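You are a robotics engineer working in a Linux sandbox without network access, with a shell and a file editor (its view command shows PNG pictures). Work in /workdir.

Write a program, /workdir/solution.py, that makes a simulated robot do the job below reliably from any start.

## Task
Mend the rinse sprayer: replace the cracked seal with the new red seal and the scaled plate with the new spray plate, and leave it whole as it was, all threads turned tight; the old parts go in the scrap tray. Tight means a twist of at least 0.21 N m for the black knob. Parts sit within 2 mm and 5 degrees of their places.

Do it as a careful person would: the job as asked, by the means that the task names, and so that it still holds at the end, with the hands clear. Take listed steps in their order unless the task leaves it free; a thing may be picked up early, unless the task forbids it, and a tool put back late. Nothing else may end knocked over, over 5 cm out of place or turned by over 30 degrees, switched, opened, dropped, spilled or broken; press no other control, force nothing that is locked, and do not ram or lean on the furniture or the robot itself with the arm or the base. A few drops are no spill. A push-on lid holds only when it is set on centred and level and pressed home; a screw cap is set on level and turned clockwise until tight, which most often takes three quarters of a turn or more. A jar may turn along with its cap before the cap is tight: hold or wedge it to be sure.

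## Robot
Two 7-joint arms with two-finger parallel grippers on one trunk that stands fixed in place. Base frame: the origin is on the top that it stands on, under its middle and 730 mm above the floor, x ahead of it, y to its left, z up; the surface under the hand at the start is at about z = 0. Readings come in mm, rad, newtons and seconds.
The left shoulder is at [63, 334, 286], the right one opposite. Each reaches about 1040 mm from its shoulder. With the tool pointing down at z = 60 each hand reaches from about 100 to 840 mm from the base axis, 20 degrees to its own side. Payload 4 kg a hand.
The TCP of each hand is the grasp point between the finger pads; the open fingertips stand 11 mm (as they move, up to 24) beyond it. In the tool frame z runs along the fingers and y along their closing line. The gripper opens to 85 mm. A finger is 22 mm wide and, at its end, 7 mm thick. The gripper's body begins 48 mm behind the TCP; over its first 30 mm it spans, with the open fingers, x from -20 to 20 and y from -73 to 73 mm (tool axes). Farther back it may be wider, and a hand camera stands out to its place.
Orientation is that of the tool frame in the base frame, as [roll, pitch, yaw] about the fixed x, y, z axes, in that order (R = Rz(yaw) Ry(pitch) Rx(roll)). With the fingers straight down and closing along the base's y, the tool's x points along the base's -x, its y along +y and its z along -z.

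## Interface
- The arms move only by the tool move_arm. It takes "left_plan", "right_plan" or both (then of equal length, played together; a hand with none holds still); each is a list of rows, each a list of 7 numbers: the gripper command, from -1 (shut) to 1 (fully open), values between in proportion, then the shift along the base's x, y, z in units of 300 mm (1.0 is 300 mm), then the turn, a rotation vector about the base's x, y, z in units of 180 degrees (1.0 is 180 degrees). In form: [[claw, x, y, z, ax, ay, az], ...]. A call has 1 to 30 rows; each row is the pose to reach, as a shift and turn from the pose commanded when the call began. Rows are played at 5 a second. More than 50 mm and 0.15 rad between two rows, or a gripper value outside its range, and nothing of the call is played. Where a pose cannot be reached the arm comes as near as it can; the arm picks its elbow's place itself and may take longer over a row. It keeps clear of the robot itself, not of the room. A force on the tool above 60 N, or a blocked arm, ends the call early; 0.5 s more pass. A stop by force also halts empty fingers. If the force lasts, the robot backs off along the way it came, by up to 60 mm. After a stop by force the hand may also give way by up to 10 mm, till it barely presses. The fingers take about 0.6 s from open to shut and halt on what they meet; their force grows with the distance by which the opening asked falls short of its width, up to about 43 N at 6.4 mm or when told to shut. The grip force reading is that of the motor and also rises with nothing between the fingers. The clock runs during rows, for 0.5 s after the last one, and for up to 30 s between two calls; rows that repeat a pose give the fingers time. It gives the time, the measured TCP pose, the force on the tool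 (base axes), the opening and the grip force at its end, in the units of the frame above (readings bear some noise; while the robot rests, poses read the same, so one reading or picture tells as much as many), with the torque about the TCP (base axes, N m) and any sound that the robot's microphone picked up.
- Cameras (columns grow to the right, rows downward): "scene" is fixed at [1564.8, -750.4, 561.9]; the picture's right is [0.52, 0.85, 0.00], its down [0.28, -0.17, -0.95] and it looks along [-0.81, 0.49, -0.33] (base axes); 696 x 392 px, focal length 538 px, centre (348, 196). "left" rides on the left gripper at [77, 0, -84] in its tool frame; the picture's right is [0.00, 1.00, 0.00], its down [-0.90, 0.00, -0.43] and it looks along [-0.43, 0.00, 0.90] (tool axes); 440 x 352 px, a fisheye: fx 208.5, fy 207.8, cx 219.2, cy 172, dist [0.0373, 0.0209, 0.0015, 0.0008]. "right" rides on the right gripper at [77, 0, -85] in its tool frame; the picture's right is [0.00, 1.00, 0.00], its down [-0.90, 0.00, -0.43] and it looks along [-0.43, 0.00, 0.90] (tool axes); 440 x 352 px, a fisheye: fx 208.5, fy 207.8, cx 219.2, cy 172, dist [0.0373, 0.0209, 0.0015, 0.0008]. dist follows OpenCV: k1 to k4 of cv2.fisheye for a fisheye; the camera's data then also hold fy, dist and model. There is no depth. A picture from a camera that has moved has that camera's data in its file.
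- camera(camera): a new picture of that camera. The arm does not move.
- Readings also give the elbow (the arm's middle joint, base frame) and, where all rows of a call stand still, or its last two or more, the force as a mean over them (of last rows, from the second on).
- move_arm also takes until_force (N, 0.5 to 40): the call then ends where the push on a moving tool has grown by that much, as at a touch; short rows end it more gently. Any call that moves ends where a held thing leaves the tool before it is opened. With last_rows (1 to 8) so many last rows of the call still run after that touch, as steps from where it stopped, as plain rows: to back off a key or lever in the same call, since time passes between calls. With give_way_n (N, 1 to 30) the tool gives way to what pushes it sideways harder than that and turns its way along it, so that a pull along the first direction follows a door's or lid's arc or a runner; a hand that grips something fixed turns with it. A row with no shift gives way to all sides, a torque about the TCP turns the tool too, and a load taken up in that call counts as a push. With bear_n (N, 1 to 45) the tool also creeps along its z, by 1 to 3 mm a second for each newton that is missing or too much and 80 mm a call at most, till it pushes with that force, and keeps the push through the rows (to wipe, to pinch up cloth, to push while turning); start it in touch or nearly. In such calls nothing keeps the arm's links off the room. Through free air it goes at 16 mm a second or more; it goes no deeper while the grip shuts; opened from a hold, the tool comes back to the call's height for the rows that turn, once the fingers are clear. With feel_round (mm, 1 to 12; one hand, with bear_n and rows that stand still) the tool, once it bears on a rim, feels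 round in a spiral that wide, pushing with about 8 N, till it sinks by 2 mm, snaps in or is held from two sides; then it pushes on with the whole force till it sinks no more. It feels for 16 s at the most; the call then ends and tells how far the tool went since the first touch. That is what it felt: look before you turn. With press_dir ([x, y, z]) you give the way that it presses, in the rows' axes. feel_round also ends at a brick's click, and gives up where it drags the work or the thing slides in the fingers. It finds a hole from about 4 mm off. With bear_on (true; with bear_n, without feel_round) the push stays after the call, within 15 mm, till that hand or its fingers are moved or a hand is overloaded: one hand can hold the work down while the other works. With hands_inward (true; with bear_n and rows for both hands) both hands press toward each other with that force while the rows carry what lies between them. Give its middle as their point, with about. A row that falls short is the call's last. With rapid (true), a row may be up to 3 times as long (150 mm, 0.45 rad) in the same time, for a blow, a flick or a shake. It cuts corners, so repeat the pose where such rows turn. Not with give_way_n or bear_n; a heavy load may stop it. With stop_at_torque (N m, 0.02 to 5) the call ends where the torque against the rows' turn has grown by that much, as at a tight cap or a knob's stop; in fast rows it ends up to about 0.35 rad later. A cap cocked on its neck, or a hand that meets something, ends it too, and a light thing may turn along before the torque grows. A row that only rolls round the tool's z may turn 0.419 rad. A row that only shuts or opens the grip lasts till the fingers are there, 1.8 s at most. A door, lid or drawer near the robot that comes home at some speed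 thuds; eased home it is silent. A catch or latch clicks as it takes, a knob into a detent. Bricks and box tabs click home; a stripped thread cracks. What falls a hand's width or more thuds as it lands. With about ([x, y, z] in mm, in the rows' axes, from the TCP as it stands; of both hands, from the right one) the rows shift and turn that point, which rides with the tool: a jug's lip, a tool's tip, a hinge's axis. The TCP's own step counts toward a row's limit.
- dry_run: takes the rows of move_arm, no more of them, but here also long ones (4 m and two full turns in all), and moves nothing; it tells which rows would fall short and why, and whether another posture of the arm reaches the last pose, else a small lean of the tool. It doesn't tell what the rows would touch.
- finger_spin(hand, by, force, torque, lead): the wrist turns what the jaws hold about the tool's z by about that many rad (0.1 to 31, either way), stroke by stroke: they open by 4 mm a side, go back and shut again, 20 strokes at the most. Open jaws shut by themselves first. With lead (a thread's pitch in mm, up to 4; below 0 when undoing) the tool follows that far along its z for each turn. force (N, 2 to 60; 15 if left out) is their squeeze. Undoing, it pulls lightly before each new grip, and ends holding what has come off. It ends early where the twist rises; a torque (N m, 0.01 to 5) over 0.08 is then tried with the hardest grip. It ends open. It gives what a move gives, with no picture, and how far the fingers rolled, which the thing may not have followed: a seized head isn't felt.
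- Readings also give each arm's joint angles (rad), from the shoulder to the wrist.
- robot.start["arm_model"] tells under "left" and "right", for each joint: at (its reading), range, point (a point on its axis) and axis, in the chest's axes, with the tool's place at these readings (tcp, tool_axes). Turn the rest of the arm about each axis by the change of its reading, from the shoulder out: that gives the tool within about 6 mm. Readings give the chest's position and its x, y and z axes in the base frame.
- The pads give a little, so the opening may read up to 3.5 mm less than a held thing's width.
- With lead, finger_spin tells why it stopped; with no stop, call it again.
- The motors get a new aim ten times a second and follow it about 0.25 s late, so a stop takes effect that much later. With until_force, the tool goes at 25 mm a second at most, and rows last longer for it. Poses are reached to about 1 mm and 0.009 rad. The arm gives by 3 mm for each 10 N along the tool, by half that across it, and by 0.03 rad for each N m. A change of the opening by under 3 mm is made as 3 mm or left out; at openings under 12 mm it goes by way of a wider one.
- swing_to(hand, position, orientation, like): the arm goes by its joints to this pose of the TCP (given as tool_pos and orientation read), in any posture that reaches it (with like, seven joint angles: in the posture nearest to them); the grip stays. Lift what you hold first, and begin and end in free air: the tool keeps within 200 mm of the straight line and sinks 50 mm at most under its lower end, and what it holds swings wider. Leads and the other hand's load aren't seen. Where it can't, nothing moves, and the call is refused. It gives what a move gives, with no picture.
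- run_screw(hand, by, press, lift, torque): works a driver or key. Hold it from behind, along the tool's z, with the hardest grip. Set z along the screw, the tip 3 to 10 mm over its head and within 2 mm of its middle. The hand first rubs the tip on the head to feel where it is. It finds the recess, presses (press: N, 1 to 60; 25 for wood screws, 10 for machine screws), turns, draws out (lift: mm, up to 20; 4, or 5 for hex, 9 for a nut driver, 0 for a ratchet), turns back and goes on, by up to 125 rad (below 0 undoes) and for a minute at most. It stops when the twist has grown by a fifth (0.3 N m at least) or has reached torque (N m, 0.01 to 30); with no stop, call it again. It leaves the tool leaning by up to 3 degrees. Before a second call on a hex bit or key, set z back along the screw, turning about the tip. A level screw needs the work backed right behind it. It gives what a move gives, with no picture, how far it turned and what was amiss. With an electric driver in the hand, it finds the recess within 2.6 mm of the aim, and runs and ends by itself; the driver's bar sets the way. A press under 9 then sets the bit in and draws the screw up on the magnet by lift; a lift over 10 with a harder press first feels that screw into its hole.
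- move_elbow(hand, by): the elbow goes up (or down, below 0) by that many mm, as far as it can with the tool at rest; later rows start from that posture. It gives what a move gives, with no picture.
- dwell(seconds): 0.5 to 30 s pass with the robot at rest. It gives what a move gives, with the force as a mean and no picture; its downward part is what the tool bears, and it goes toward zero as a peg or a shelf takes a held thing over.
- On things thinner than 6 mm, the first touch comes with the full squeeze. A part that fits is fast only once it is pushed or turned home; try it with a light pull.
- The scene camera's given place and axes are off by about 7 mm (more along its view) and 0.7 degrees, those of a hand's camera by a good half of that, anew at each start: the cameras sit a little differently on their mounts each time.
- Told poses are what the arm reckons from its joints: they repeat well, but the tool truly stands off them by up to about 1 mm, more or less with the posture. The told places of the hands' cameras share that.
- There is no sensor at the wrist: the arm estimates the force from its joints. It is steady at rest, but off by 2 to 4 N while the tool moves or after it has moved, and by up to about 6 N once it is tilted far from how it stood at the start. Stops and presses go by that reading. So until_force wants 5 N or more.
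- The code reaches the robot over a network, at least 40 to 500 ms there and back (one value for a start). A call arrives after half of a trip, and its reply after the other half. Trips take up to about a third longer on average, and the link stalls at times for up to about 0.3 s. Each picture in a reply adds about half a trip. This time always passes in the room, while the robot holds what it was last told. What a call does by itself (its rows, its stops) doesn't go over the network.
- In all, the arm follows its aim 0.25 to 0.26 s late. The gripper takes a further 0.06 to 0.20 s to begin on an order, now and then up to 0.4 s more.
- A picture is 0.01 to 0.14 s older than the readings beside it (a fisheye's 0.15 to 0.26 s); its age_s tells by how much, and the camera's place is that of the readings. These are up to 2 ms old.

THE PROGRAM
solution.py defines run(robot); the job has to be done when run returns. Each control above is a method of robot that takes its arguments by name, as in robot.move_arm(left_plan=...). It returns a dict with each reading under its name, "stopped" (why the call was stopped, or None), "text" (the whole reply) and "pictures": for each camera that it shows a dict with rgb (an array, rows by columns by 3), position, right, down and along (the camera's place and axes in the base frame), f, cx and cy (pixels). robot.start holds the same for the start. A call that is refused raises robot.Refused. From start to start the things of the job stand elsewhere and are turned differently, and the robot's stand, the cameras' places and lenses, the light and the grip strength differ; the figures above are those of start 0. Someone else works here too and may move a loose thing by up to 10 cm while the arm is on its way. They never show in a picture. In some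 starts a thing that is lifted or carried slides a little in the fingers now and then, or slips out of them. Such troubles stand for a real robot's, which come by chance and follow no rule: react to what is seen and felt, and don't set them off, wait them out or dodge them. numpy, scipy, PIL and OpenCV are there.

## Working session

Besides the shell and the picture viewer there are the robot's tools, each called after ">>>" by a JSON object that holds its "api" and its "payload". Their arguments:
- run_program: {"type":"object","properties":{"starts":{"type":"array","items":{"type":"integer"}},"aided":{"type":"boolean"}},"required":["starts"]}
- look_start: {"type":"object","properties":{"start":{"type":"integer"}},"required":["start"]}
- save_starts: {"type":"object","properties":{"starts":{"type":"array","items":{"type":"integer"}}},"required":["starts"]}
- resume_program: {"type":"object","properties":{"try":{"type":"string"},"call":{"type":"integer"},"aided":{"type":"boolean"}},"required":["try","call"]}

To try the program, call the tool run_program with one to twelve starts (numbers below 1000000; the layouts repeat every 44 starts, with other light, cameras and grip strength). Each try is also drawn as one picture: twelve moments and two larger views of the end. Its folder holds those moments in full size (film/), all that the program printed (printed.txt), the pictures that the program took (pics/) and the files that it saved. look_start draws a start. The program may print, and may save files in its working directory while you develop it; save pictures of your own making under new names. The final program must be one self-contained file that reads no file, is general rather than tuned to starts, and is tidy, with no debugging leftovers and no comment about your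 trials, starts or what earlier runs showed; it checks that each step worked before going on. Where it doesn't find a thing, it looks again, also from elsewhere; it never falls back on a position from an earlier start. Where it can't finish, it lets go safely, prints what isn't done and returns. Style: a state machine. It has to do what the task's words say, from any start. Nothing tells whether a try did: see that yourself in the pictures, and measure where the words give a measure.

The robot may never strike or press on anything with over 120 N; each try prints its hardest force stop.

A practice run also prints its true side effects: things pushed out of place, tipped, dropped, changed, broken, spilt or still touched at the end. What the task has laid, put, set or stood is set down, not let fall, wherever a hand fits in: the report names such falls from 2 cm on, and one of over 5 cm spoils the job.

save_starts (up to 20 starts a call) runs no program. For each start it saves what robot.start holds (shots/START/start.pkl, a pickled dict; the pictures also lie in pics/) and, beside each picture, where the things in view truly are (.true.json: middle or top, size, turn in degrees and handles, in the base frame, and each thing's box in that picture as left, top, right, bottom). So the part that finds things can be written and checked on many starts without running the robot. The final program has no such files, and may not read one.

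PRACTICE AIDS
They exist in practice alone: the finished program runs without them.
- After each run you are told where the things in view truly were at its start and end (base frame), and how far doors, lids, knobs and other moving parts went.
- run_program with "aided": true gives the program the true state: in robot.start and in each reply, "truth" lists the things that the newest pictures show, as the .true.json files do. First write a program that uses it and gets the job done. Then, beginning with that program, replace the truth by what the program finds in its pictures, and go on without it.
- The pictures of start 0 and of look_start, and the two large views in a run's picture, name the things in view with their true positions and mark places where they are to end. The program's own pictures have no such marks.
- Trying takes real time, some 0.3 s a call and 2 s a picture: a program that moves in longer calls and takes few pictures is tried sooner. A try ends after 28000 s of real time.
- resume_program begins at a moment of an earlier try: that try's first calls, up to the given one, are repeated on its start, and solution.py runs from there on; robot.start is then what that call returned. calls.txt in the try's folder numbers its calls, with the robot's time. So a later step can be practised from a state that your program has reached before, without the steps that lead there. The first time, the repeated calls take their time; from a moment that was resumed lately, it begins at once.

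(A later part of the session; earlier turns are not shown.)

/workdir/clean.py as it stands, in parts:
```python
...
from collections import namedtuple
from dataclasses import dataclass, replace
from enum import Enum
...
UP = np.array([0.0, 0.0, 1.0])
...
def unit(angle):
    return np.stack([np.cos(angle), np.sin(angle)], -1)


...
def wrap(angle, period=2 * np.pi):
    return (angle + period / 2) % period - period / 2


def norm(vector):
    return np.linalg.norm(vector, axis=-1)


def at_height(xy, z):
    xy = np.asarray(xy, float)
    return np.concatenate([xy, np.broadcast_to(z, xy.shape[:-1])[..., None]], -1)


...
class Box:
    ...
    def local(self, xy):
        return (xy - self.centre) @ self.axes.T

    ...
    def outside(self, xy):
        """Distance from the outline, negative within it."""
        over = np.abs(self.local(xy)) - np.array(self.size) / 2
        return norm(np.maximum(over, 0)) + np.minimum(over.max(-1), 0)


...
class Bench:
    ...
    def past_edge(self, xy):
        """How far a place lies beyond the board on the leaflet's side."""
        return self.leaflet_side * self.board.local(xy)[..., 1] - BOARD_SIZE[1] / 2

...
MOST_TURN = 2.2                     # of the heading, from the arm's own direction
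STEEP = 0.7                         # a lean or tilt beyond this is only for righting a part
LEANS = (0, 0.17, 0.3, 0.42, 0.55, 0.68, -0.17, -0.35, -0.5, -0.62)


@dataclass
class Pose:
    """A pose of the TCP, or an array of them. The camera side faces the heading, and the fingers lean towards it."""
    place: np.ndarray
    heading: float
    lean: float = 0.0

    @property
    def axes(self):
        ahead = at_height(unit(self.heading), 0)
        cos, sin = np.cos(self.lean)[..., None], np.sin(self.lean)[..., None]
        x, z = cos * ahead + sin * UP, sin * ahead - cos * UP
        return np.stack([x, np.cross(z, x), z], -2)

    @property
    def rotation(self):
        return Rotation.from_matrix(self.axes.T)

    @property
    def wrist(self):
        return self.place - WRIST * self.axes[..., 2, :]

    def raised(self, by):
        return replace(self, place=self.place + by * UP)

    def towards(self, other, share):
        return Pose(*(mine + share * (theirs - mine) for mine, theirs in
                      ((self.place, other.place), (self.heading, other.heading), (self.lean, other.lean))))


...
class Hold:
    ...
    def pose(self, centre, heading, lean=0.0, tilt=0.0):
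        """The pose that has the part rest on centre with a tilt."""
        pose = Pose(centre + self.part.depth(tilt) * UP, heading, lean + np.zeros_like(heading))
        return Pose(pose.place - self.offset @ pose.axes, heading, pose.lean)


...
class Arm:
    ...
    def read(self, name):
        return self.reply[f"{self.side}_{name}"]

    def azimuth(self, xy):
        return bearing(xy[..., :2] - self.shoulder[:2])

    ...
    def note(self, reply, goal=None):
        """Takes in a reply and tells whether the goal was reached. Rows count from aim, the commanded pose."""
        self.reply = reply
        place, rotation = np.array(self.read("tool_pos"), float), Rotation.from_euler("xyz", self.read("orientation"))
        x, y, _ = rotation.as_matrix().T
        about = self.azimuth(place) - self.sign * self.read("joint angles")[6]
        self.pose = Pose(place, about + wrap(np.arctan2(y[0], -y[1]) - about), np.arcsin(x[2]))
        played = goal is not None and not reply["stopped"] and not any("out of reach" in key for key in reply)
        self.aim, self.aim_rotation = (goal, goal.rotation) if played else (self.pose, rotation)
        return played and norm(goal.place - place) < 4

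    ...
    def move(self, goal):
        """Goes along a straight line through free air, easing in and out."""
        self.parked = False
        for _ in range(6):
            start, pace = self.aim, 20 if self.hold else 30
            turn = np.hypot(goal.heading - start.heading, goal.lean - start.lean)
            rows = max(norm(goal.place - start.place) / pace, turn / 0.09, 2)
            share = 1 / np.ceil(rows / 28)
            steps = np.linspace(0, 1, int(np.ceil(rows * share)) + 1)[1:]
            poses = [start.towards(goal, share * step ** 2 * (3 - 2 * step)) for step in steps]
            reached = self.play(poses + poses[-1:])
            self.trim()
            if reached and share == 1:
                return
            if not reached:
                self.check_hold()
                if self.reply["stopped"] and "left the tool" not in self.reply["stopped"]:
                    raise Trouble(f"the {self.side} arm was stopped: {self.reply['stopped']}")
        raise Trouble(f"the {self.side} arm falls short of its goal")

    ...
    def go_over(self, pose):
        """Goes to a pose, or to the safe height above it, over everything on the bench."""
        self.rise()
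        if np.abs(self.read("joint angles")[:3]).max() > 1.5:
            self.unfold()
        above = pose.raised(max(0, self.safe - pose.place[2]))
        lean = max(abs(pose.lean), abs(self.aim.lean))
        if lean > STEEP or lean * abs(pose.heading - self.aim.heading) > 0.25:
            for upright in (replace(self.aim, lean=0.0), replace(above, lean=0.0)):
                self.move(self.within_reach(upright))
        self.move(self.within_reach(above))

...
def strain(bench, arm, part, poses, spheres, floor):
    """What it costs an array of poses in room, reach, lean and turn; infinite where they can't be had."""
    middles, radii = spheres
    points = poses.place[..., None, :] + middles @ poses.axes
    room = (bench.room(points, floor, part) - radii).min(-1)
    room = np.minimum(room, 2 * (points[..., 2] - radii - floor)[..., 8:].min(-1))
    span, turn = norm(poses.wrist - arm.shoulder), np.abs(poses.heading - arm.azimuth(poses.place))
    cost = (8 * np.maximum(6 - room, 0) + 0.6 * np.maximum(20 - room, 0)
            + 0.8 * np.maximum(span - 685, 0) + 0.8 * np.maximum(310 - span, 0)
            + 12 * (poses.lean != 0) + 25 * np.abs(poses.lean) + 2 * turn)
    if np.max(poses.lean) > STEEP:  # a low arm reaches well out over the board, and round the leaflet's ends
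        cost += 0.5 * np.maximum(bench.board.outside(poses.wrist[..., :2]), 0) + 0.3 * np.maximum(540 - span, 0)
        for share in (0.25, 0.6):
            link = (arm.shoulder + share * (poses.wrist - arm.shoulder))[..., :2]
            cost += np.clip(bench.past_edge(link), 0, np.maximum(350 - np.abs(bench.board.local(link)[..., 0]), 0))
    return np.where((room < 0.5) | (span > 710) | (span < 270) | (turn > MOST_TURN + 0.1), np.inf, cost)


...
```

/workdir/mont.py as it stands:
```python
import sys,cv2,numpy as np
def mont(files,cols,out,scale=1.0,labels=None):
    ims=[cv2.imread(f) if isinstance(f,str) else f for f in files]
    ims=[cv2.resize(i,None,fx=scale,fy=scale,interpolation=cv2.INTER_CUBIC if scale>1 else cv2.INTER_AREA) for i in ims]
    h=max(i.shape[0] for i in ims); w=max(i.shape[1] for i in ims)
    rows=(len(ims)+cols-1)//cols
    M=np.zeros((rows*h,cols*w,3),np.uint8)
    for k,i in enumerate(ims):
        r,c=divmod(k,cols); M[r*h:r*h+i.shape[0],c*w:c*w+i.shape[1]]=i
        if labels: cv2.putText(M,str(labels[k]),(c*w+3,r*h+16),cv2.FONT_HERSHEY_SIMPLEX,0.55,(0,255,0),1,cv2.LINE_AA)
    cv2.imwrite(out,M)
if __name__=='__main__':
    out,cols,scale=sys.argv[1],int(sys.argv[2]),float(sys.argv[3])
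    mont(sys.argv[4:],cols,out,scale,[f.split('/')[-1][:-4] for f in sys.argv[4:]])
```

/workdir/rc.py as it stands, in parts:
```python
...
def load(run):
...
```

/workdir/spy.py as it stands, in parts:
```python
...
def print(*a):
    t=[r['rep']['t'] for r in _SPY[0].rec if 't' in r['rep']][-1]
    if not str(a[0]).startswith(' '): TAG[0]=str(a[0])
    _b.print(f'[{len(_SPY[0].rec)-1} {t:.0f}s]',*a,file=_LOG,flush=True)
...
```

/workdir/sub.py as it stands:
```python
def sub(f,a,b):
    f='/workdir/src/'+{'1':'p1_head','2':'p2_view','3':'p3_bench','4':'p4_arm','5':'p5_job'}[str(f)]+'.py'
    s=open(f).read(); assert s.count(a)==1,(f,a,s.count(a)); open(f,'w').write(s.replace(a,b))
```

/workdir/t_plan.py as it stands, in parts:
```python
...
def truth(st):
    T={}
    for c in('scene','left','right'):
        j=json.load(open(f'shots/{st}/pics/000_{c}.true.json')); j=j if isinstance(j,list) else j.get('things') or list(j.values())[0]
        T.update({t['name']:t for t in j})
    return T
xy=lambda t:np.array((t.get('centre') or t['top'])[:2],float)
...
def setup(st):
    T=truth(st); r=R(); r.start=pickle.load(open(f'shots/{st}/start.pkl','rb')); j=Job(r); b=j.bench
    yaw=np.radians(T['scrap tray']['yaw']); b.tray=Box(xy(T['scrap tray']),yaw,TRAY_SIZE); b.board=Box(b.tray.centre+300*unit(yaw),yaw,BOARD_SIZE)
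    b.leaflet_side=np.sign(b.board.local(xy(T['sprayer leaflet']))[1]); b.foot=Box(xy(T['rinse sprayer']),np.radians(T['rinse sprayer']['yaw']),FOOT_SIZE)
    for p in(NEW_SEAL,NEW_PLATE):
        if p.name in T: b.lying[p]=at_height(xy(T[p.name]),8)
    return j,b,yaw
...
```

```bash
cd /workdir && cat src/p5_job.py
```

```text
# ---------------------------------------------------------------- the job

State = Enum("State", "SURVEY CALIBRATE UNSCREW LIFT_OFF SEARCH EXAMINE DRAG FETCH SET_ASIDE SCRAP FIT TIGHTEN INSPECT")

STEPS = [(State.SURVEY, None), (State.CALIBRATE, None),
         (State.SET_ASIDE, KNOB), (State.SET_ASIDE, RING), (State.SCRAP, OLD_PLATE), (State.SCRAP, OLD_SEAL),
         (State.FIT, NEW_SEAL), (State.FIT, NEW_PLATE), (State.FIT, RING), (State.FIT, KNOB),
         (State.TIGHTEN, KNOB), (State.INSPECT, None)]
MOST_STATES = 80


def describe(state, part):
    return state.name.lower().replace("_", " ") + (f": {part.name}" if part else "")


class Job:
    """The state machine. Each state is a method of the same name, which raises Trouble if its check fails."""

    def __init__(self, robot):
        self.robot = robot
        self.arms = [Arm(robot, "left"), Arm(robot, "right")]
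        self.workers = self.arms    # those whose cameras can be trusted
        self.arm = self.arms[0]     # the one at work
        self.bench = Bench()
        self.steps = list(STEPS)
        self.on_stud = {OLD_SEAL, OLD_PLATE, RING, KNOB}
        self.knob_gap = 0.0         # of the knob on the stud, from its seat
        self.lost = {}              # part: the place where it was last known to be
        self.unsure = set()         # parts that fell, or may not be level and right way up for another reason
        self.lie = None             # of the unsure part that has just been examined
        self.misses = 0             # tries in a row that did not get the fingers on it

    def run(self):
        for _ in range(MOST_STATES):
            step, part = self.steps[0]
            state = self.next_state(step, part)
            print(describe(state, part))
            try:
                getattr(self, state.name.lower())(part)
                if state is step:
                    self.steps.pop(0)
                    self.misses = 0
            except (Trouble, self.robot.Refused) as trouble:
                print(f"  {trouble}")
                self.recover()
                if self.misses > 1:
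                    self.unsure.add(part)
            if not self.steps:
                break
        self.leave()

    def next_state(self, step, part):
        """The step itself, or the state that has to come before it."""
        if step not in (State.SET_ASIDE, State.SCRAP, State.FIT):
            return step
        if self.arm.hold:
            fit_to_go = self.arm.hold.true if step is State.FIT else abs(self.arm.hold.level_at) < STEEP
            return step if fit_to_go else State.SET_ASIDE
        if part in self.on_stud:
            return State.UNSCREW if part is KNOB else State.LIFT_OFF
        if part in self.lost:
            return State.SEARCH
        if part in self.unsure and not self.lie:
            return State.EXAMINE
        if part in self.unsure:
            return State.DRAG if self.misses % 2 and self.bench.lying[part][2] < 60 else State.FETCH
        return step if step is State.SCRAP and self.bench.in_tray(part) else State.FETCH

    def recover(self):
        """Notes a part that is gone, and brings the hand up."""
        arm = self.arm
        try:
            if arm.hold and not arm.holds():
                self.lose(arm.hold.part, arm.pose.place)
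                arm.let_go()
            arm.rise()
            if abs(arm.aim.lean) > STEEP:
                arm.unfold()
        except (Trouble, self.robot.Refused) as trouble:
            print(f"  {trouble}")

    def leave(self):
        """Sets down what is still held, takes the hands away and tells what is left undone."""
        for _ in range(3):
            try:
                if self.arm.hold:
                    self.set_aside(self.arm.hold.part)
                self.arm.park()
                break
            except (Trouble, self.robot.Refused) as trouble:
                print(f"  {trouble}")
                self.recover()
        print("Not done: " + "; ".join(describe(*step) for step in self.steps) if self.steps
              else "The sprayer is mended.")

    # ---- what the states share

    def lose(self, part, place):
        self.on_stud.discard(part)
        self.bench.lying.pop(part, None)
        self.lost[part], self.misses = place[:2], 0
        self.unsure.add(part)

    def nearest(self, *places):
        """The arm that serves some places best; one that has to reach past the leaflet counts as farther."""
        return min(self.workers, key=lambda arm: max(arm.distance(place) for place in places)
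                   + 90 * (self.bench.past_edge(arm.shoulder[:2]) > 0))

    def take_arm(self, *places):
        """Gives the work to the nearest arm, unless the one at work holds something."""
        arm = self.arm if self.arm.hold else self.nearest(*places)
        if arm is not self.arm:
            self.arm.park()
            self.arm = arm
        return arm

    def look_across(self, place, way, z, behind=0):
        """Takes a picture from above a place, with a direction running across its width."""
        return self.arm.look_down(place, z, wrap(way + QUARTER - self.arm.azimuth(place), np.pi), behind)

    def look_at(self, name, locate, find):
        """Looks straight down on a thing, from elsewhere if it isn't seen, and again if it has been moved."""
        for z, turn in ((SAFE, 0), (SAFE, 0), (300, 0.8), (SAFE, 0), (300, -0.8), (SAFE, 0)):
            place = locate()
            view = self.arm.look_down(place, z, turn)
            if find(view, place) and norm(locate() - place) < 15 and z == SAFE:
                return view
        raise Trouble(f"the {name} is not seen")

    def look_at_sprayer(self):
        bench = self.bench
        return self.look_at("sprayer", lambda: bench.foot.centre, lambda view, near: bench.find_foot(view, near, 130))

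    def look_at_tray(self):
        bench = self.bench
        return self.look_at("tray", lambda: bench.tray.centre, lambda view, near: bench.find_tray(view, near, 130))

    def look_at_part(self, part):
        bench = self.bench
        try:
            return self.look_at(part.name, lambda: bench.lying[part][:2],
                                lambda view, near: bench.find_part(view, part, near, 130))
        except Trouble:
            self.lose(part, bench.lying[part])
            raise

    def look_at_stud(self, part):
        """Sees that a part is the uppermost on the stud; returns how far it is shifted and turned from its seat."""
        bench, view = self.bench, self.look_at_sprayer()
        askew = bench.find_on_stud(view, part)
        if askew is None:
            self.lose(part, bench.foot.centre)
            raise Trouble(f"the {part.name} is not on the stud")
        return askew, self.spokes(view, bench.seat(part)) if part is RING else 0.0

    def look_in_tray(self, part):
        """Sees that a part lies in the tray."""
        bench = self.bench
        self.take_arm(bench.tray.centre)
        if not bench.find_part(self.look_at_tray(), part, bench.tray.centre, 110):
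            self.look_at_part(part)
        if not bench.in_tray(part):
            raise Trouble(f"the {part.name} is not in the tray")

    def spokes(self, view, centre):
        """How far the guard ring, near centre, is turned from standing square with the sprayer's foot."""
        centre = at_height(fit_part(view, RING, centre).centre, centre[2])
        return wrap(spoke_yaw(view, centre) - self.bench.foot.yaw, QUARTER)

    def pose_at_seat(self, part, spokes=0.0):
        """The pose that has a part on its seat; the ring is held between two spokes."""
        foot = self.bench.foot
        heading = self.arm.azimuth(foot.centre)
        if part is RING:
            heading += wrap(foot.yaw + spokes + QUARTER / 2 - heading, QUARTER)
        return Hold(part, part.grip).pose(self.bench.seat(part), heading).raised(self.knob_gap * (part is KNOB))

    def reach_round(self, part, pose):
        """Lowers the open fingers round a part on the stud; between ring and stud they have little room."""
        arm, bench = self.arm, self.bench
        arm.opening = part.grip.release if part is RING else part.grip.opening
        pose = replace(pose, place=pose.place - 0.6 * (part is RING) * pose.axes[1])
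        arm.go_over(pose)
        if arm.feel(pose, force=8, pace=3):
            raise Trouble(f"the fingers met something above the {part.name}")
        view = arm.look()
        foot = fit_box(view, -view.yellow, bench.foot, FOOT_TOP, 6, 9)
        if foot.support < 0.25 or norm(foot.centre - bench.foot.centre) > 4:
            raise Trouble("the sprayer has been moved")

    def lift(self, part):
        """Draws the held part off the stud."""
        arm = self.arm
        if arm.feel(arm.aim.raised(SAFE - arm.aim.place[2]), force=14, pace=2.5):
            arm.let_go()
            raise Trouble(f"the {part.name} is caught on the stud")
        arm.check_hold()
        self.on_stud.discard(part)

    def turn_knob(self, way, **options):
        """Turns the knob by a few strokes, from the height that has the fingers on its head and off the ring."""
        arm = self.arm
        if arm.opening != KNOB.grip.squeeze:
            arm.move(arm.aim.raised(self.pose_at_seat(KNOB).place[2] - arm.aim.place[2]))
        travel = arm.spin(9 * way, **options)
        self.knob_gap = float(np.clip(self.knob_gap - travel, 0, THREAD))
        return travel

    def touch(self, part, centre):
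        """Sets the shut fingertips on a lying part, over centre; returns the height at which they meet it."""
        arm = self.arm
        _, pose = plan_taking(self.bench, arm, part, centre, Grip(part.height, 0, 0, 0, (0, 0)))
        arm.opening = 0
        arm.go_over(pose)
        arm.move(pose.raised(30))
        arm.feel(pose.raised(-part.height - 4), force=6, pace=1.2)
        return part.height + arm.pose.place[2] - pose.place[2]

    def set_down(self, centres, costs):
        """Rests the held part on the best of some places."""
        arm, part = self.arm, self.arm.hold.part
        if not len(centres):
            raise Trouble(f"no free place is seen for the {part.name}")
        pose, centre = plan_resting(self.bench, arm, centres, costs)
        arm.go_over(pose)
        arm.move(pose.raised(35))
        arm.check_hold()
        if arm.feel(pose.raised(16), force=6, pace=3):
            raise Trouble(f"something is in the way of the {part.name}")
        arm.feel(pose.raised(-8), force=6, pace=1.2)
        arm.let_go()
        self.bench.lying[part] = centre
        if abs(pose.lean) > STEEP:
            arm.set_fingers(85)
            arm.unfold()

    # ---- the states

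    def survey(self, _):
        """Finds the board, and on it the sprayer, the tray and the new parts."""
        bench, robot = self.bench, self.robot
        views = [View(picture) for picture in robot.start["pictures"].values()]
        for arm in self.arms:
            arm.unfold()
        if not bench.find_board(views):
            views.append(View(robot.camera(camera="scene")["pictures"]["scene"]))
            for arm in self.arms:
                views.append(arm.look_down(np.array([520, 100 * arm.sign]), 400))
                arm.park()
            if not bench.find_board(views):
                raise Trouble("the board is not seen")
        bench.foot, bench.tray, bench.lying = None, None, {}
        for along in (0, -250, 250):
            place = bench.board.world((along, 0))
            self.take_arm(place)
            view = self.look_across(place, bench.board.yaw, 350, behind=-50)
            if along == 0:
                bench.fit_board(view)
            if (bench.foot or bench.find_sprayer(view)) and (bench.tray or bench.find_tray(view, place, 700)):
                if all([part in bench.lying or bench.find_part(view, part, bench.board.centre, 480)
                        for part in (NEW_SEAL, NEW_PLATE)]):
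                    return
        raise Trouble("the sprayer, the tray or a new part is not seen")

    def calibrate(self, _):
        """Learns how the camera of each arm that is needed sits on its hand."""
        bench = self.bench
        self.workers = self.arms
        ends = [bench.foot.centre, bench.tray.centre, *bench.lying.values()]
        needed = {self.nearest(bench.foot.centre, end) for end in ends}
        for arm in sorted(needed, key=lambda arm: (arm is not self.arm, arm.side)):
            self.workers = [arm]
            self.take_arm(bench.foot.centre)
            self.look_at_sprayer()
            views = [arm.look_down(bench.foot.centre, z, turn, behind) for z, turn, behind in
                     ((195, 1.6, 0), (195, 0.6, -77), (310, 0, -60), (270, -0.6, 0), (195, -1.6, 0))]
            mount, misfit = find_mount(views, bench.foot)
            if misfit > 0.9:
                raise Trouble(f"the {arm.side} camera's pictures of the sprayer don't agree")
            arm.mount = mount
        self.workers = [arm for arm in self.arms if arm in needed]

    def unscrew(self, knob):
        """Turns the knob until it is free, and lifts it off."""
        arm = self.take_arm(self.bench.foot.centre)
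        self.look_at_stud(knob)
        self.reach_round(knob, self.pose_at_seat(knob))
        for _ in range(8):
            self.turn_knob(-1)
            if arm.opening == knob.grip.squeeze:
                self.knob_gap, arm.hold = THREAD, Hold(knob, knob.grip)
                self.lift(knob)
                return
        raise Trouble("the knob does not come off")

    def lift_off(self, part):
        """Takes the uppermost part off the stud; one that lies askew is taken by its level diameter."""
        bench = self.bench
        self.take_arm(bench.foot.centre, *[bench.tray.centre] * (self.steps[0][0] is State.SCRAP))
        askew, spokes = self.look_at_stud(part)
        pose = self.pose_at_seat(part, spokes)
        if norm(askew) > 2.5:
            pose = Pose(pose.place + askew, pose.heading + wrap(bearing(askew) - pose.heading, np.pi))
            self.unsure.add(part)
        self.reach_round(part, pose)
        self.arm.close_on(Hold(part, part.grip, sure=part not in self.unsure))
        self.lift(part)

    def search(self, part):
        """Looks for a lost part on the stud, round its last place and all along the board."""
        bench = self.bench
        self.take_arm(bench.foot.centre)
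        view = self.look_at_sprayer()
        if all(other.seat < part.seat for other in self.on_stud) and bench.find_on_stud(view, part) is not None:
            self.on_stud.add(part)
            self.unsure.discard(part)
            del self.lost[part]
            return
        places = [self.lost[part]] + [bench.board.world((along, across)) for along, across in
                                      ((-100, 90), (-330, 0), (-100, -90), (100, -90), (330, 0), (100, 90))]
        for place in places:
            view = self.take_arm(place).look_down(place, 250)
            if bench.find_part(view, part, place, 300) or bench.find_fallen(view, part):
                del self.lost[part]
                return
        bench.ruled_out.clear()
        if self.steps[0][0] is State.SCRAP:  # the mending need not wait for it
            self.steps.insert(-1, self.steps.pop(0))
        raise Trouble(f"the {part.name} is not found")

    def examine(self, part):
        """Learns how an unsure part lies: its tilt from four pictures and, where it lies free, its side by touch."""
        bench = self.bench
        near = bench.lying[part]
        arm = self.take_arm(near)
        front = bench.board.yaw - bench.leaflet_side * QUARTER
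        views = [self.look_across(near[:2] + far * unit(front + turn), front + turn, SAFE)
                 for far, turn in ((160, QUARTER), (140, 0), (160, -QUARTER), (0, -QUARTER))]
        if bench.tray.outside(near[:2]) < 100:
            bench.find_tray(views[-1], bench.tray.centre, 130)
        middle, lie = fit_lie(views, part, near, partial(bench.level, part))
        if self.misses > 4 and self.steps[0][0] is State.SCRAP and bench.in_tray(part):
            self.unsure.discard(part)
            return
        if not lie or self.misses > 4:
            bench.ruled_out.append(near[:2])
            self.lose(part, near)
            raise Trouble(f"the {part.name} is not where it seemed to be")
        centre = bench.lying[part] = middle - (part.middle + 3 * np.sin(lie.tilt)) * UP
        lies_free = (bench.room(centre, BOARD_TOP, part) > part.radius + 15 and abs(arm.distance(centre) - 475) < 190
                     and bench.board.outside(centre[:2]) < -part.radius)
        if lie is not UPRIGHT or not lies_free:
            self.lie = lie
            return
        centre[2] = BOARD_TOP
        if part.hub and abs(self.touch(part, centre) - part.hub) > 3.5:
            self.lie = UPSIDE_DOWN
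        else:
            self.unsure.discard(part)
        arm.rise()

    def drag(self, part):
        """Draws a part that the fingers don't get round towards more room, with their tips on its face."""
        bench, arm, centre = self.bench, self.arm, self.bench.lying[part]
        lie, self.lie = self.lie, None
        self.misses += 1
        ways = at_height(unit(np.radians(range(0, 360, 10))), 0)
        paths = at_height(centre[:2], 0) + np.arange(5, 50, 5)[:, None, None] * ways
        room = bench.room(paths, bench.level(part, centre[:2]), part)
        way = ways[np.minimum(room, 20 - bench.board.outside(paths[..., :2])).sum(0).argmax()]
        self.touch(part, centre + np.mean(part.face) * np.cos(lie.tilt) * way * (part is not KNOB))
        arm.play([replace(arm.aim, place=arm.aim.place + far * way) for far in range(0, 36, 3)],
                 bear_n=6, press_dir=[0, 0, -1])
        bench.lying[part] = centre + 30 * way
        arm.rise()

    def fetch(self, part):
        """Picks up a loose part."""
        bench, scrapping = self.bench, self.steps[0][0] is State.SCRAP
        lie, self.lie = self.lie, None
        grip, spokes = RING_ACROSS if part is RING and lie else part.grip, None
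        if lie:
            arm = self.arm
        else:
            arm = self.take_arm(bench.lying[part], (bench.tray if scrapping else bench.foot).centre)
            view = self.look_at_part(part)
            spokes = spoke_yaw(view, bench.lying[part]) if part is RING else None
        centre = bench.lying[part]
        self.misses += 1
        hold, pose = plan_taking(bench, arm, part, centre, grip, lie or UPRIGHT, spokes)
        arm.opening = grip.opening
        arm.go_over(pose)
        arm.move(pose.raised(35))
        if arm.feel(pose, force=7, pace=2.5) and not (lie and arm.pose.place[2] < pose.place[2] + 7):
            raise Trouble(f"the fingers met something above the {part.name}")
        if not lie:
            places = grid(centre, 60, 2)
            score = circles(arm.look(), places, centre[2] + part.height, part.radius)
            if score[norm(places - centre[:2]) < 4.5].max() < max(0.85 * score.max(), 0.4):
                raise Trouble(f"the {part.name} is not between the fingers")
        arm.close_on(replace(hold, sure=part not in self.unsure))
        self.misses = 0
        del bench.lying[part]
        arm.rise()
        arm.check_hold()

    def set_aside(self, part):
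        """Sets the held part down on a patch of the board that is seen to be bare, and sees it lie there."""
        places, costs = self.bench.patches(part)
        costs += 0.01 * self.arm.distance(places) + np.maximum(np.abs(self.arm.distance(places) - 475) - 165, 0)
        view = self.arm.look_down(places[costs.argmin()], SAFE + 25)
        patch = grid((0, 0), part.radius + 18, 5).reshape(-1, 2)
        patch = patch[norm(patch) < part.radius + 18]
        bare = (view.sample(view.board, places[:, None] + patch, BOARD_TOP) > 0).mean(1) > 0.98
        self.set_down(at_height(places[bare], BOARD_TOP), costs[bare])
        if part not in self.unsure:
            self.look_at_part(part)

    def scrap(self, part):
        """Sets an old part down in the tray, and sees it there."""
        bench = self.bench
        if self.arm.hold:
            view = self.look_at_tray()
            if part is OLD_SEAL:
                bench.find_part(view, OLD_PLATE, bench.tray.centre, 110)
            slots = grid((0, 0), 54, 6).reshape(-1, 2)
            places = bench.tray.world(slots)
            room = bench.room(at_height(places, TRAY_FLOOR), TRAY_FLOOR, part) - part.radius
            free = (room > 4) & (bench.tray.outside(places) < 0)
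            costs = 2 * np.maximum(10 - room, 0)
            if part is OLD_PLATE:
                costs -= np.abs(slots) @ (0.4, 0.9)  # a corner, which leaves room for the seal
            self.set_down(at_height(places[free], TRAY_FLOOR), costs[free])
            self.unsure.discard(part)
        self.look_in_tray(part)

    def fit(self, part):
        """Lowers the held part over the stud, on to its seat or, the knob, on to its thread."""
        bench, arm = self.bench, self.arm
        view = self.look_at_sprayer()
        turned = 0.0  # in the fingers
        if part is RING:
            held = arm.pose.place + arm.hold.offset @ arm.pose.axes - part.middle * UP
            turned = wrap(self.spokes(view, held) + bench.foot.yaw + QUARTER / 2 - arm.pose.heading, QUARTER)
        seated = self.pose_at_seat(part, RING_LEAD - turned)
        arm.go_over(seated)
        arm.move(seated.raised(STUD_TOP + 8 - part.seat - THREAD * (part is KNOB)))
        arm.check_hold()
        for _ in range(3):
            arm.feel(arm.aim.raised(seated.place[2] - 5 - arm.aim.place[2]), force=6, pace=1.5)
            if arm.pose.place[2] < seated.place[2] + 5:
                break
            arm.play([arm.aim] * 3, bear_n=6 if part is RING else 10, feel_round=3 if part is RING else 4)
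        if arm.pose.place[2] > seated.place[2] + 5:
            self.unsure.add(part)
            arm.hold.sure = False
            raise Trouble(f"the {part.name} does not go on the stud")
        arm.check_hold()
        if part in (NEW_SEAL, NEW_PLATE):
            arm.feel(arm.aim.raised(-8), force=12, pace=1)
        self.on_stud.add(part)
        if part is KNOB:
            arm.hold = None
            return
        arm.let_go()
        askew, spokes = self.look_at_stud(part)
        if norm(askew) > 3.5 or abs(spokes) > np.radians(3):
            raise Trouble(f"the {part.name} does not sit true")

    def tighten(self, knob):
        """Screws the knob down until it takes the twist and turns no further."""
        arm = self.arm
        if arm.opening != knob.grip.squeeze:
            self.look_at_sprayer()
            self.reach_round(knob, self.pose_at_seat(knob))
        for _ in range(10):
            travel = self.turn_knob(1, torque=TIGHT)
            if travel < 0.1 and "torque" in (arm.reply["stopped"] or ""):
                if self.knob_gap < 1.7:
                    return
                break
        self.steps.insert(0, (State.FIT, knob))
        raise Trouble("the knob does not come tight on its seat")

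    def inspect(self, _):
        """Sees that the sprayer is whole and the old parts are still in the tray."""
        bench = self.bench
        view = self.look_at_sprayer()
        if not view.shows(KNOB, bench.seat(KNOB)) or abs(self.spokes(view, bench.seat(RING))) > np.radians(4.2):
            self.steps[:0] = [(State.SET_ASIDE, KNOB), (State.FIT, RING), (State.FIT, KNOB), (State.TIGHTEN, KNOB)]
            raise Trouble("the knob or the ring is out of place")
        for part in (OLD_PLATE, OLD_SEAL):
            try:
                self.look_in_tray(part)
            except Trouble:
                self.steps.insert(0, (State.SCRAP, part))
                raise


def run(robot):
    Job(robot).run()
```

```bash
cd /workdir && cat sub.py spy.py h_drop.py h_stud.py t_os.py dr.py; ls runs | tail -30; ls
```

```text
def sub(f,a,b):
    f='/workdir/src/'+{'1':'p1_head','2':'p2_view','3':'p3_bench','4':'p4_arm','5':'p5_job'}[str(f)]+'.py'
    s=open(f).read(); assert s.count(a)==1,(f,a,s.count(a)); open(f,'w').write(s.replace(a,b))


# ---- development wrapper: records every call, picture and truth ----
import builtins as _b, pickle as _pk, time as _tm, traceback as _tb
_LOG=open('log.txt','w')
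class _Spy:
    def __init__(s,r):
        s._r=r; s.Refused=r.Refused; s.rec=[]; s.start=s._note('start',{},r.start)
    def _note(s,name,kw,rep):
        s.rec.append(dict(name=name,kw={k:v for k,v in kw.items()},rep={k:v for k,v in rep.items() if k!='text' or name in('finger_spin','swing_to')},tag=TAG[0]))
        return rep
    def __getattr__(s,n):
        f=getattr(s._r,n)
        return lambda **kw: s._note(n,kw,f(**kw))
TAG=['']; _SPY=[None]; MAXT=globals().get('MAXT',(25,2600))
def print(*a):
    t=[r['rep']['t'] for r in _SPY[0].rec if 't' in r['rep']][-1]
    if not str(a[0]).startswith(' '): TAG[0]=str(a[0])
    _b.print(f'[{len(_SPY[0].rec)-1} {t:.0f}s]',*a,file=_LOG,flush=True)
_rec=Job.recover; _NT=[0]
def _rec2(s):
    _rec(s); _NT[0]+=1
    if _NT[0]>=MAXT[0] or [r['rep']['t'] for r in _SPY[0].rec if 't' in r['rep']][-1]>MAXT[1]: raise SystemExit('too many troubles')
Job.recover=_rec2
_run=run; _init=Job.__init__; _JOB=[None]
def _init2(s,r): _init(s,r); _JOB[0]=s
Job.__init__=_init2
def run(robot):
    _SPY[0]=sp=_Spy(robot)
    try: _run(sp)
    except SystemExit as e: print(' ABORT',e)
    except Exception:
        print(_tb.format_exc()); raise
    finally:
        sp.rec[0]['mounts']={a.side:a.mount for a in _JOB[0].arms}
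        _pk.dump(sp.rec,open('rec.pkl','wb'))
        _b.print(open('log.txt').read().strip().split('\n')[-1][:200])

# ---- development harness: lets parts go at awkward places and has the job recover them
MAXT=(60,1450)
_Job=Job
class Job(_Job):
    def __init__(s,robot):
        super().__init__(robot)
        s.rng=np.random.default_rng(int(robot.start['pictures']['scene']['rgb'].sum())%100003)
        tests=[(State.FIT,RING),(State.FIT,KNOB),(State.FIT,NEW_PLATE)]
        s.steps=list(STEPS[:4])
        for k in range(4):
            s.steps+=[tests[i] for i in s.rng.permutation(3)]
            if k==0: s.steps+=[(State.SCRAP,OLD_PLATE)]
            if k==1: s.steps+=[(State.SCRAP,OLD_SEAL),(State.FIT,NEW_SEAL)]
        s.dropped=False; s.n=0
    def tr(s,part):
        for r in _SPY[0].rec[::-1]:
            for t in r['rep'].get('truth') or []:
                if t['name']==part.name and 'centre' in t: return f"{[int(c) for c in t['centre']]} tilt {t['tilt']}"
    def next_state(s,step,part):
        s.n+=s.dropped
        if s.n>16 and not s.arm.hold:
            print(f"  RESULT FAIL {part.name} {s.tr(part)}"); s.dropped=False; s.n=0; s.misses=0
            s.steps=[x for x in s.steps if x[1] is not part]
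            raise_next[0]=1
        if _SPY[0].rec[-1]['rep'].get('t',0)>MAXT[1]: raise SystemExit('time')
        return super().next_state(step,part)
    def run(s):
        for _ in range(400):
            if not s.steps: break
            step,part=s.steps[0]; raise_next[0]=0
            state=s.next_state(step,part)
            if raise_next[0]: s.lie=None; continue
            print(describe(state,part))
            try:
                getattr(s,state.name.lower())(part)
                if state is step: s.steps.pop(0)
            except (Trouble,s.robot.Refused) as t:
                print(f"  {t}"); s.recover()
                if s.misses>1: s.unsure.add(part)
    def drop(s,part,kind):
        b,arm,rng=s.bench,s.arm,s.rng
        for _ in range(2000):
            xy=b.board.world(rng.uniform([-380,-115],[380,115]))
            ok={'foot':-25<b.foot.outside(xy)<25 and norm(xy-b.foot.centre)>45,'stud':norm(xy-b.foot.centre)<35,'tray':abs(b.tray.outside(xy))<22,'any':b.tray.outside(xy)>0}[kind]
            if ok and 330<arm.distance(xy)<780: break
        pose=Pose(at_height(xy,205),arm.azimuth(xy)+rng.uniform(-1.2,1.2),rng.uniform(-0.3,0.68))
        pose=replace(pose,place=pose.place-at_height((arm.hold.offset@pose.axes)[:2],0))
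        arm.go_over(pose)
        arm.opening=min(part.grip.opening+12,85); end=replace(arm.aim,place=arm.aim.place+at_height(30*unit(rng.uniform(0,7)),0))
        arm.play([arm.aim.towards(end,k) for k in (.2,.5,.8,1,1)]); arm.set_fingers(part.grip.squeeze); s.dropped=True; s.n=0
        print(f"  DROP {kind} {s.tr(part)}")
        arm.check_hold()
    def fit(s,part):
        if not s.dropped: s.drop(part,s.rng.choice(['foot','any','any','stud' if part is RING else 'foot']))
        print(f"  RESULT ok {part.name} n={s.n} {s.tr(part)}"); (super().fit if part is NEW_SEAL else s.set_aside)(part); s.dropped=False; s.n=0
    def scrap(s,part):
        if not s.dropped and s.arm.hold: s.drop(part,'tray')
        super().scrap(part); print(f"  RESULT ok {part.name} n={s.n} {s.tr(part)}"); s.dropped=False; s.n=0
raise_next=[0]

# ---- development harness: lets parts go over the stud and has the job recover them
MAXT=(45,1900)
_Job=Job
class Job(_Job):
    def __init__(s,robot):
        super().__init__(robot)
        s.rng=np.random.default_rng(int(robot.start['pictures']['scene']['rgb'].sum())%100003)
        s.steps=list(STEPS[:-2]); s.todo={OLD_PLATE:1,OLD_SEAL:2,NEW_SEAL:2,NEW_PLATE:1,RING:1,KNOB:1}; s.dropped=False; s.n=0
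    def tr(s,part):
        for r in _SPY[0].rec[::-1]:
            for t in r['rep'].get('truth') or []:
                if t['name']==part.name and 'centre' in t: return f"{[int(c) for c in np.array(t['centre'])-at_height(s.bench.foot.centre,0)]} tilt {t['tilt']}"
    def next_state(s,step,part):
        s.n+=s.dropped
        if s.n>22 and not s.arm.hold:
            print(f"  RESULT FAIL {part.name} {s.tr(part)}"); raise SystemExit('stuck')
        return super().next_state(step,part)
    def drop(s,part):
        arm,rng=s.arm,s.rng
        if s.dropped: print(f"  RESULT ok {part.name} n={s.n} {s.tr(part)}"); s.dropped=False
        if not s.todo[part]: return
        s.todo[part]-=1
        pose=s.pose_at_seat(part); pose=Pose(at_height(s.bench.foot.centre,205),arm.aim.heading,arm.aim.lean)
        off=rng.uniform(2,14 if part.height==10 else 7)*unit(rng.uniform(0,7))
        arm.go_over(replace(pose,place=pose.place+at_height(off-(arm.hold.offset@pose.axes)[:2],0)))
        arm.set_fingers(min(part.grip.opening+12,85)); arm.set_fingers(part.grip.squeeze); s.dropped=True; s.n=0
        print(f"  DROP stud {s.tr(part)}")
        arm.check_hold()
    def fit(s,part): s.drop(part); super().fit(part)
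    def scrap(s,part):
        if s.arm.hold: s.drop(part)
        super().scrap(part)
exec(open('clean.py').read())
import glob,pickle,collections,sys
res=collections.defaultdict(list)
for f in sorted(glob.glob('runs/019*/rec.pkl')+glob.glob('runs/020*/rec.pkl')):
    rec=pickle.load(open(f,'rb')); run=f.split('/')[1]; b=Bench(); b.board=Box(np.array([500.,0]),0,(3000,3000))
    for i,r in enumerate(rec):
        if r['name']!='camera' or not r['tag'].startswith(('lift off: cr','fit: red','search: cr','search: red','fit: spray','lift off: sc')): continue
        c=r['kw']['camera']; v=View(r['rep']['pictures'][c],rec[0]['mounts'][c])
        if not 280<v.place[2]<300 or not b.find_foot(v,v.place[:2],12): continue
        held=[q['rep'][c+'_gripper_force'] for q in rec[:i] if c+'_gripper_force' in q['rep']][-1]>1
        for p in (OLD_SEAL,NEW_SEAL):
            a=b.find_on_stud(v,p)
            if run.endswith('252'):
                if a is not None and i<300: print(i,p.name[:3],a[:2],end='; ')
            else: res[r['tag'][:13],held,p.name].append(-1 if a is None else round(norm(a),1))
print()
for k in sorted(res): print(k,dict(collections.Counter(res[k])))
import sys,glob,re
AB={'search':'S','examine':'E','fetch':'F','set aside':'A','scrap':'C','fit':'T','lift off':'L','unscrew':'U','drag':'D'}
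def short(t):
    for a,b in (('not in the fingers','slip'),('no room or reach','ROOM'),('is not seen','UNSEEN'),('seemed','NOFIT'),('not found','NOTFOUND'),('met something above','MET'),('did not close','NOCLOSE'),('not between','NOTBETW'),('in the way','INWAY'),('no bare','NOBARE'),('falls short','SHORT'),('was stopped','STOPPED'),('not in the tray','NOTTRAY'),('not on the stud','NOTONSTUD'),('does not go on','NOGO'),('sit true','NOTTRUE'),('caught','CAUGHT')):
        if a in t: return b
    return t[:30]
for f in sorted(glob.glob(f'runs/{sys.argv[1]}_*/log.txt')):
    cur=None; out=[]
    for l in open(f):
        m=re.match(r'\[(\d+) (\d+)s\] (.*)',l)
        if not m: continue
        i,t,x=int(m[1]),int(m[2]),m[3]
        if 'DROP' in x:
            d=re.search(r'DROP (\w+) (.*)',x); cur=[f"{f.split('start')[1][:3]}@{i} {part[:4] if part[:2]!='bl' else part.split()[-1]} {d[1]} {d[2].replace(', ',',').replace(' tilt ',' t')}:"]; first=True
        elif 'RESULT' in x and cur:
            r=re.search(r'RESULT (\w+).*tilt (\d+)',x); ok=r and r[1]=='ok' and (int(r[2])<8 or part[:2] in('sc','cr'))
            cur.append('=> '+('ok' if ok else 'BAD '+x[x.index('['):] if r else 'BAD'))
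            if not ok or len(sys.argv)>2: print(*cur)
            else: out.append(cur[0].split(' ',1)[1].split(' [')[0]+cur[0][cur[0].index(']')+1:-1]+f'/{len(cur)-2}')
            cur=None
        elif x.startswith('  '):
            if cur and not first: cur[-1]+='!'+short(x.strip())
            elif not cur and 'ABORT' not in x: out.append(f'({i} {short(x.strip())})')
            first=False
        else:
            part=x.split(': ')[-1]
            if cur: cur.append(AB.get(x.split(':')[0],x)+(str(i) if x.startswith('exam') else ''))
    if cur: print(*cur,'=> unfinished')
    print('   ok:',', '.join(out))
019_start234
019_start235
019_start236
019_start237
019_start238
019_start239
019_start240
019_start241
019_start242
019_start243
020_start244
020_start245
020_start246
020_start247
020_start248
020_start249
020_start250
020_start251
020_start252
020_start253
020_start254
020_start255
021_start252
021_start260
021_start261
021_start262
021_start263
021_start264
021_start265
021_start266
__pycache__
an1.py
an2.py
an3.py
an4.py
base.py
cases.pkl
cases4.pkl
clean.py
col.pkl
crops.py
dr.py
e1.py
e2.py
e3.py
exp1.py
exp2.py
exp3.py
exp4.py
h_drop.py
h_stud.py
lay.py
lg.sh
lg2.sh
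mk.sh
mont.py
mounts.pkl
names.py
nl.pkl
nl.py
old
pics
rc.py
replay.py
rj.py
rr.py
runs
sh.py
shots
slips.py
solution.py
spy.py
src
start0
sub.py
t_a.py
t_ax.py
t_b.py
t_c.py
t_c2.py
t_cal.py
t_circ.py
t_col.py
t_col2.py
t_d.py
t_ex.py
t_f4.py
t_find.py
t_fl.py
t_fp.py
t_lie.py
t_mv.py
t_nl.py
t_os.py
t_plan.py
t_q.py
t_q2.py
t_rr.py
t_show.py
t_sp.py
t_st.py
t_ti.py
t_y.py
tr.sh
un.py
v
vis0.py
```

```bash
cd /workdir && python3 -c "
import pickle,numpy as np
s=pickle.load(open('shots/0/start.pkl','rb'))
m=s['arm_model']
import pprint
pprint.pprint(m['left'],width=200,compact=True)
print([j['range'] for j in m['right']['joints']] if 'joints' in m['right'] else m['right'].keys())
"; cat rr.py | head -40; cat lg.sh tr.sh; cat t_plan.py
```

```text
{'at': [0.58399, 0.46251, -0.10612, 0.97896, 0.04695, 1.701, 2.46894],
 'axis': [[0.0, 0.0, -1.0], [0.5513, 0.8343, 0.0], [0.3722, -0.246, 0.895], [0.6273, 0.7773, -0.0473], [0.7753, -0.6178, 0.1311], [0.6232, 0.782, -0.0007], [0.0006, -0.0013, -1.0]],
 'point': [[60.0, 330.0, -128.3], [63.0, 334.5, 0.0], [144.8, 288.1, 188.3], [219.1, 231.4, 376.9], [376.7, 97.6, 404.5], [458.7, 32.1, 418.4], [458.7, 31.7, 251.0]],
 'range': [[-3.05433, 3.05433], [-2.19911, 2.19911], [-3.05433, 3.05433], [0.03491, 2.53073], [-3.05433, 3.05433], [-2.04204, 2.04204], [-3.05433, 3.05433]],
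 'slides': [False, False, False, False, False, False, False],
 'tcp': [458.8, 31.5, 108.9],
 'tool_axes': [[-1.0, 0.0003, -0.0006], [0.0003, 1.0, -0.0013], [0.0006, -0.0013, -1.0]]}
dict_keys(['at', 'range', 'point', 'axis', 'slides', 'tcp', 'tool_axes'])
import pickle,sys,numpy as np,cv2
from mont import mont
_C={}
def R(run):
    if run not in _C: _C.clear(); _C[run]=pickle.load(open(f'/workdir/runs/{run}/rec.pkl','rb'))
    return _C[run]
def side(r):
    kw=r['kw']; return kw.get('hand') or kw.get('camera') or ('left' if 'left_plan' in kw else 'right')
def line(run,i,names=()):
    r=R(run)[i]; rep=r['rep']; h=side(r); o=f"{i} {r['name'][:6]}"
    if h+'_tool_pos' in rep:
        g=lambda k:rep[h+'_'+k]
        o+=f" {h[0]} n{len(r['kw'].get(h+'_plan',[]))} {''.join(f'{k[:5]}={v} ' for k,v in r['kw'].items() if 'plan' not in k and k not in('hand','position','orientation','like','lead','force'))}t{rep['t']:.0f} p{g('tool_pos')} F{g('wrist_force')} w{g('grip_width')} g{g('gripper_force')} {(rep['stopped'] or '').replace('stopped in row','row')[:60]}"
        if 'fingers rolled' in rep: o+=f" rolled {rep['fingers rolled']}/{rep['strokes']}"
        if rep.get('heard'): o+=' HEARD '+str(rep['heard'])[:50]
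    for t in rep.get('truth') or []:
        if 'centre' in t and any(n in t['name'] for n in names): o+=f" |{t['name'].split()[-1][:4]}{t['centre']} y{t['yaw']} t{t['tilt']}"
    return o.replace(', ',',').replace('.0,',',').replace('.0]',']')
def pics(items,cols=4,scale=1.0,out='v/a.png'):
    ims=[];lab=[]
    for run,i in items:
        rec=R(run)
        while rec[i]['name']!='camera': i-=1
        ims.append(np.ascontiguousarray(list(rec[i]['rep']['pictures'].values())[0]['rgb'][:,:,::-1])); lab.append(f"{run[-4:].lstrip('start')} {i} {rec[i]['tag'][:22]}")
    mont(ims,cols,out,scale,lab)
if __name__=='__main__':
    run=sys.argv[1]
    if run=='pics': pics([(a.split(':')[0],int(i)) for a in sys.argv[3:] for i in a.split(':')[1].split(',')],int(sys.argv[2]))
    else:
        for i in range(int(sys.argv[2]),min(int(sys.argv[3])+1,len(R(run)))): print(line(run,i,sys.argv[4:]))
#!/bin/bash
# lg.sh run [head]
sed 's/blue guard ring/ring/g; s/black knob/knob/g; s/the //g' runs/$1/log.txt | cut -c1-110 | head -${2:-60} | tr '\n' ' ' | sed 's/  */ /g'; echo
#!/bin/bash
# troubles of a batch: each trouble with the state before it
for d in runs/$1_*; do echo -n "${d#runs/}: "; awk '/\]  +[^ ]/ && $0 ~ /\]   /{print p " =>" substr($0,index($0,"]")+2)} {p=$0}' $d/log.txt | sed 's/blue guard ring/ring/g; s/black knob/knob/g; s/the //g; s/ [0-9]*s\]/]/' | cut -c1-100 | head -${2:-5} | tr '\n' ';' | sed 's/  */ /g'; echo; done
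import pickle,json,time
exec(open('clean.py').read())
np.set_printoptions(precision=0,suppress=True,linewidth=200)
def truth(st):
    T={}
    for c in('scene','left','right'):
        j=json.load(open(f'shots/{st}/pics/000_{c}.true.json')); j=j if isinstance(j,list) else j.get('things') or list(j.values())[0]
        T.update({t['name']:t for t in j})
    return T
xy=lambda t:np.array((t.get('centre') or t['top'])[:2],float)
class R: pass
def setup(st):
    T=truth(st); r=R(); r.start=pickle.load(open(f'shots/{st}/start.pkl','rb')); j=Job(r); b=j.bench
    yaw=np.radians(T['scrap tray']['yaw']); b.tray=Box(xy(T['scrap tray']),yaw,TRAY_SIZE); b.board=Box(b.tray.centre+300*unit(yaw),yaw,BOARD_SIZE)
    b.leaflet_side=np.sign(b.board.local(xy(T['sprayer leaflet']))[1]); b.foot=Box(xy(T['rinse sprayer']),np.radians(T['rinse sprayer']['yaw']),FOOT_SIZE)
    for p in(NEW_SEAL,NEW_PLATE):
        if p.name in T: b.lying[p]=at_height(xy(T[p.name]),8)
    return j,b,yaw
if __name__=='__main__':
  for st in range(44):
    j,b,yaw=setup(st)
    o=[st,round(np.degrees(yaw))]; t0=time.time()
    def sd(centres,costs):
        part=j.arm.hold.part
        pose,c=plan_resting(b,j.arm,centres,costs); b.lying[part]=c; j.arm.hold=None
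        o.append(f"{part.name.split()[-1][:2]}:{j.arm.side[0]}{j.arm.distance(c):.0f}/{norm(c[:2]-(b.tray if part in(OLD_PLATE,OLD_SEAL) else b.foot).centre):.0f}/t{pose.heading-j.arm.azimuth(c):.1f}/l{pose.lean}")
    j.set_down=sd; j.look_at_sprayer=j.look_at_tray=lambda:None; j.look_at_part=j.look_in_tray=lambda p:None; b.find_part=lambda *a:True; j.take_arm=lambda *a:None
    class V:
        board=None
        def sample(s,im,p,z): return np.ones(p.shape[:2])
    for a in j.arms: a.look_down=lambda *k:V()
    try:
        j.arm=j.nearest(b.foot.centre)
        for p in(KNOB,RING): j.arm.hold=Hold(p,p.grip); j.set_aside(p)
        j.arm=j.nearest(b.foot.centre,b.tray.centre)
        for p in(OLD_PLATE,OLD_SEAL): j.arm.hold=Hold(p,p.grip); j.scrap(p)
        for p in(NEW_SEAL,NEW_PLATE,RING,KNOB):
            if p not in b.lying: continue
            a=j.nearest(b.lying[p],b.foot.centre); h,pose=plan_taking(b,a,p,b.lying[p],p.grip,UPRIGHT,0.3 if p is RING else None); c=b.lying.pop(p)
            if pose.lean or abs(pose.heading-a.azimuth(c))>1: o.append(f"{p.name[:3]}:{a.side[0]}{a.distance(c):.0f}/t{pose.heading-a.azimuth(c):.1f}/l{pose.lean}")
    except Trouble as e: o.append(str(e))
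    print(*o,'%.1fs'%(time.time()-t0))
```

```bash
cd /workdir && mkdir -p old/v21 && cp src/*.py old/v21/ && cat > e4.py <<'EOF'
from sub import sub
# ---- poses with a roll, no steep leans
sub(4,'''STEEP = 0.7                         # a lean or tilt beyond this is only for righting a part
LEANS = (0, 0.17, 0.3, 0.42, 0.55, 0.68, -0.17, -0.35, -0.5, -0.62)
''','''LEANS = (0, 0.17, 0.3, 0.42, 0.55, 0.68, -0.17, -0.35, -0.5, -0.62)
STEEP = 0.7                         # a lean that the hand can't take on the bench
''')
sub(4,'''    lean: float = 0.0

    @property
    def axes(self):
        ahead = at_height(unit(self.heading), 0)
        cos, sin = np.cos(self.lean)[..., None], np.sin(self.lean)[..., None]
        x, z = cos * ahead + sin * UP, sin * ahead - cos * UP
''','''    lean: float = 0.0
    roll: float = 0.0  # about the heading

    @property
    def axes(self):
        ahead = at_height(unit(self.heading), 0)
        up = np.cos(self.roll) * UP + np.sin(self.roll) * np.cross(ahead, UP)
        cos, sin = np.cos(self.lean)[..., None], np.sin(self.lean)[..., None]
        x, z = cos * ahead + sin * up, sin * ahead - cos * up
''')
sub(4,'''        return Pose(*(mine + share * (theirs - mine) for mine, theirs in
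                      ((self.place, other.place), (self.heading, other.heading), (self.lean, other.lean))))
''','''        return Pose(*(mine + share * (theirs - mine) for mine, theirs in zip(astuple(self), astuple(other))))
''')
sub(1,'from dataclasses import dataclass, replace','from dataclasses import astuple, dataclass, replace')
sub(4,'''        x, y, _ = rotation.as_matrix().T
        about = self.azimuth(place) - self.sign * self.read("joint angles")[6]
        self.pose = Pose(place, about + wrap(np.arctan2(y[0], -y[1]) - about), np.arcsin(x[2]))
''','''        x, y, z = rotation.as_matrix().T
        about = self.azimuth(place) - self.sign * self.read("joint angles")[6]
        heading = about + wrap(np.arctan2(y[0], -y[1]) - about)
        self.pose = Pose(place, heading, np.arctan2(x[2], -z[2]), round(-np.arcsin(y[2]), 1))
''')
sub(4,'''            turn = np.hypot(goal.heading - start.heading, goal.lean - start.lean)
''','''            turn = norm([goal.heading - start.heading, goal.lean - start.lean, goal.roll - start.roll])
''')
sub(4,'''        lean = max(abs(pose.lean), abs(self.aim.lean))
        if lean > STEEP or lean * abs(pose.heading - self.aim.heading) > 0.25:
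''','''        if max(abs(pose.lean), abs(self.aim.lean)) * abs(pose.heading - self.aim.heading) > 0.25:
''')
sub(4,'''    if np.max(poses.lean) > STEEP:  # a low arm reaches well out over the board, and round the leaflet's ends
        cost += 0.5 * np.maximum(bench.board.outside(poses.wrist[..., :2]), 0) + 0.3 * np.maximum(540 - span, 0)
        for share in (0.25, 0.6):
            link = (arm.shoulder + share * (poses.wrist - arm.shoulder))[..., :2]
            cost += np.clip(bench.past_edge(link), 0, np.maximum(350 - np.abs(bench.board.local(link)[..., 0]), 0))
''','')
EOF
python3 e4.py; for s in 0 1 2 3; do python3 - <<EOF
exec(open('t_plan.py').read().split("if __name__")[0])
j,b,yaw=setup($s); print($s,round(np.degrees(yaw)),b.board.centre,b.foot.centre,b.tray.centre,b.leaflet_side,xy(truth($s)['sprayer leaflet']))
EOF
done
```

```text
0 0 [ 610. -200.] [ 655. -242.] [ 310. -200.] 1.0 [576. 146.]
1 -180 [590. 200.] [630. 267.] [890. 200.] 1.0 [ 525. -133.]
2 90 [500.  10.] [426.  36.] [ 500. -290.] 1.0 [177. -16.]
3 45 [513.  99.] [519.  54.] [ 301. -113.] 1.0 [283. 299.]
```

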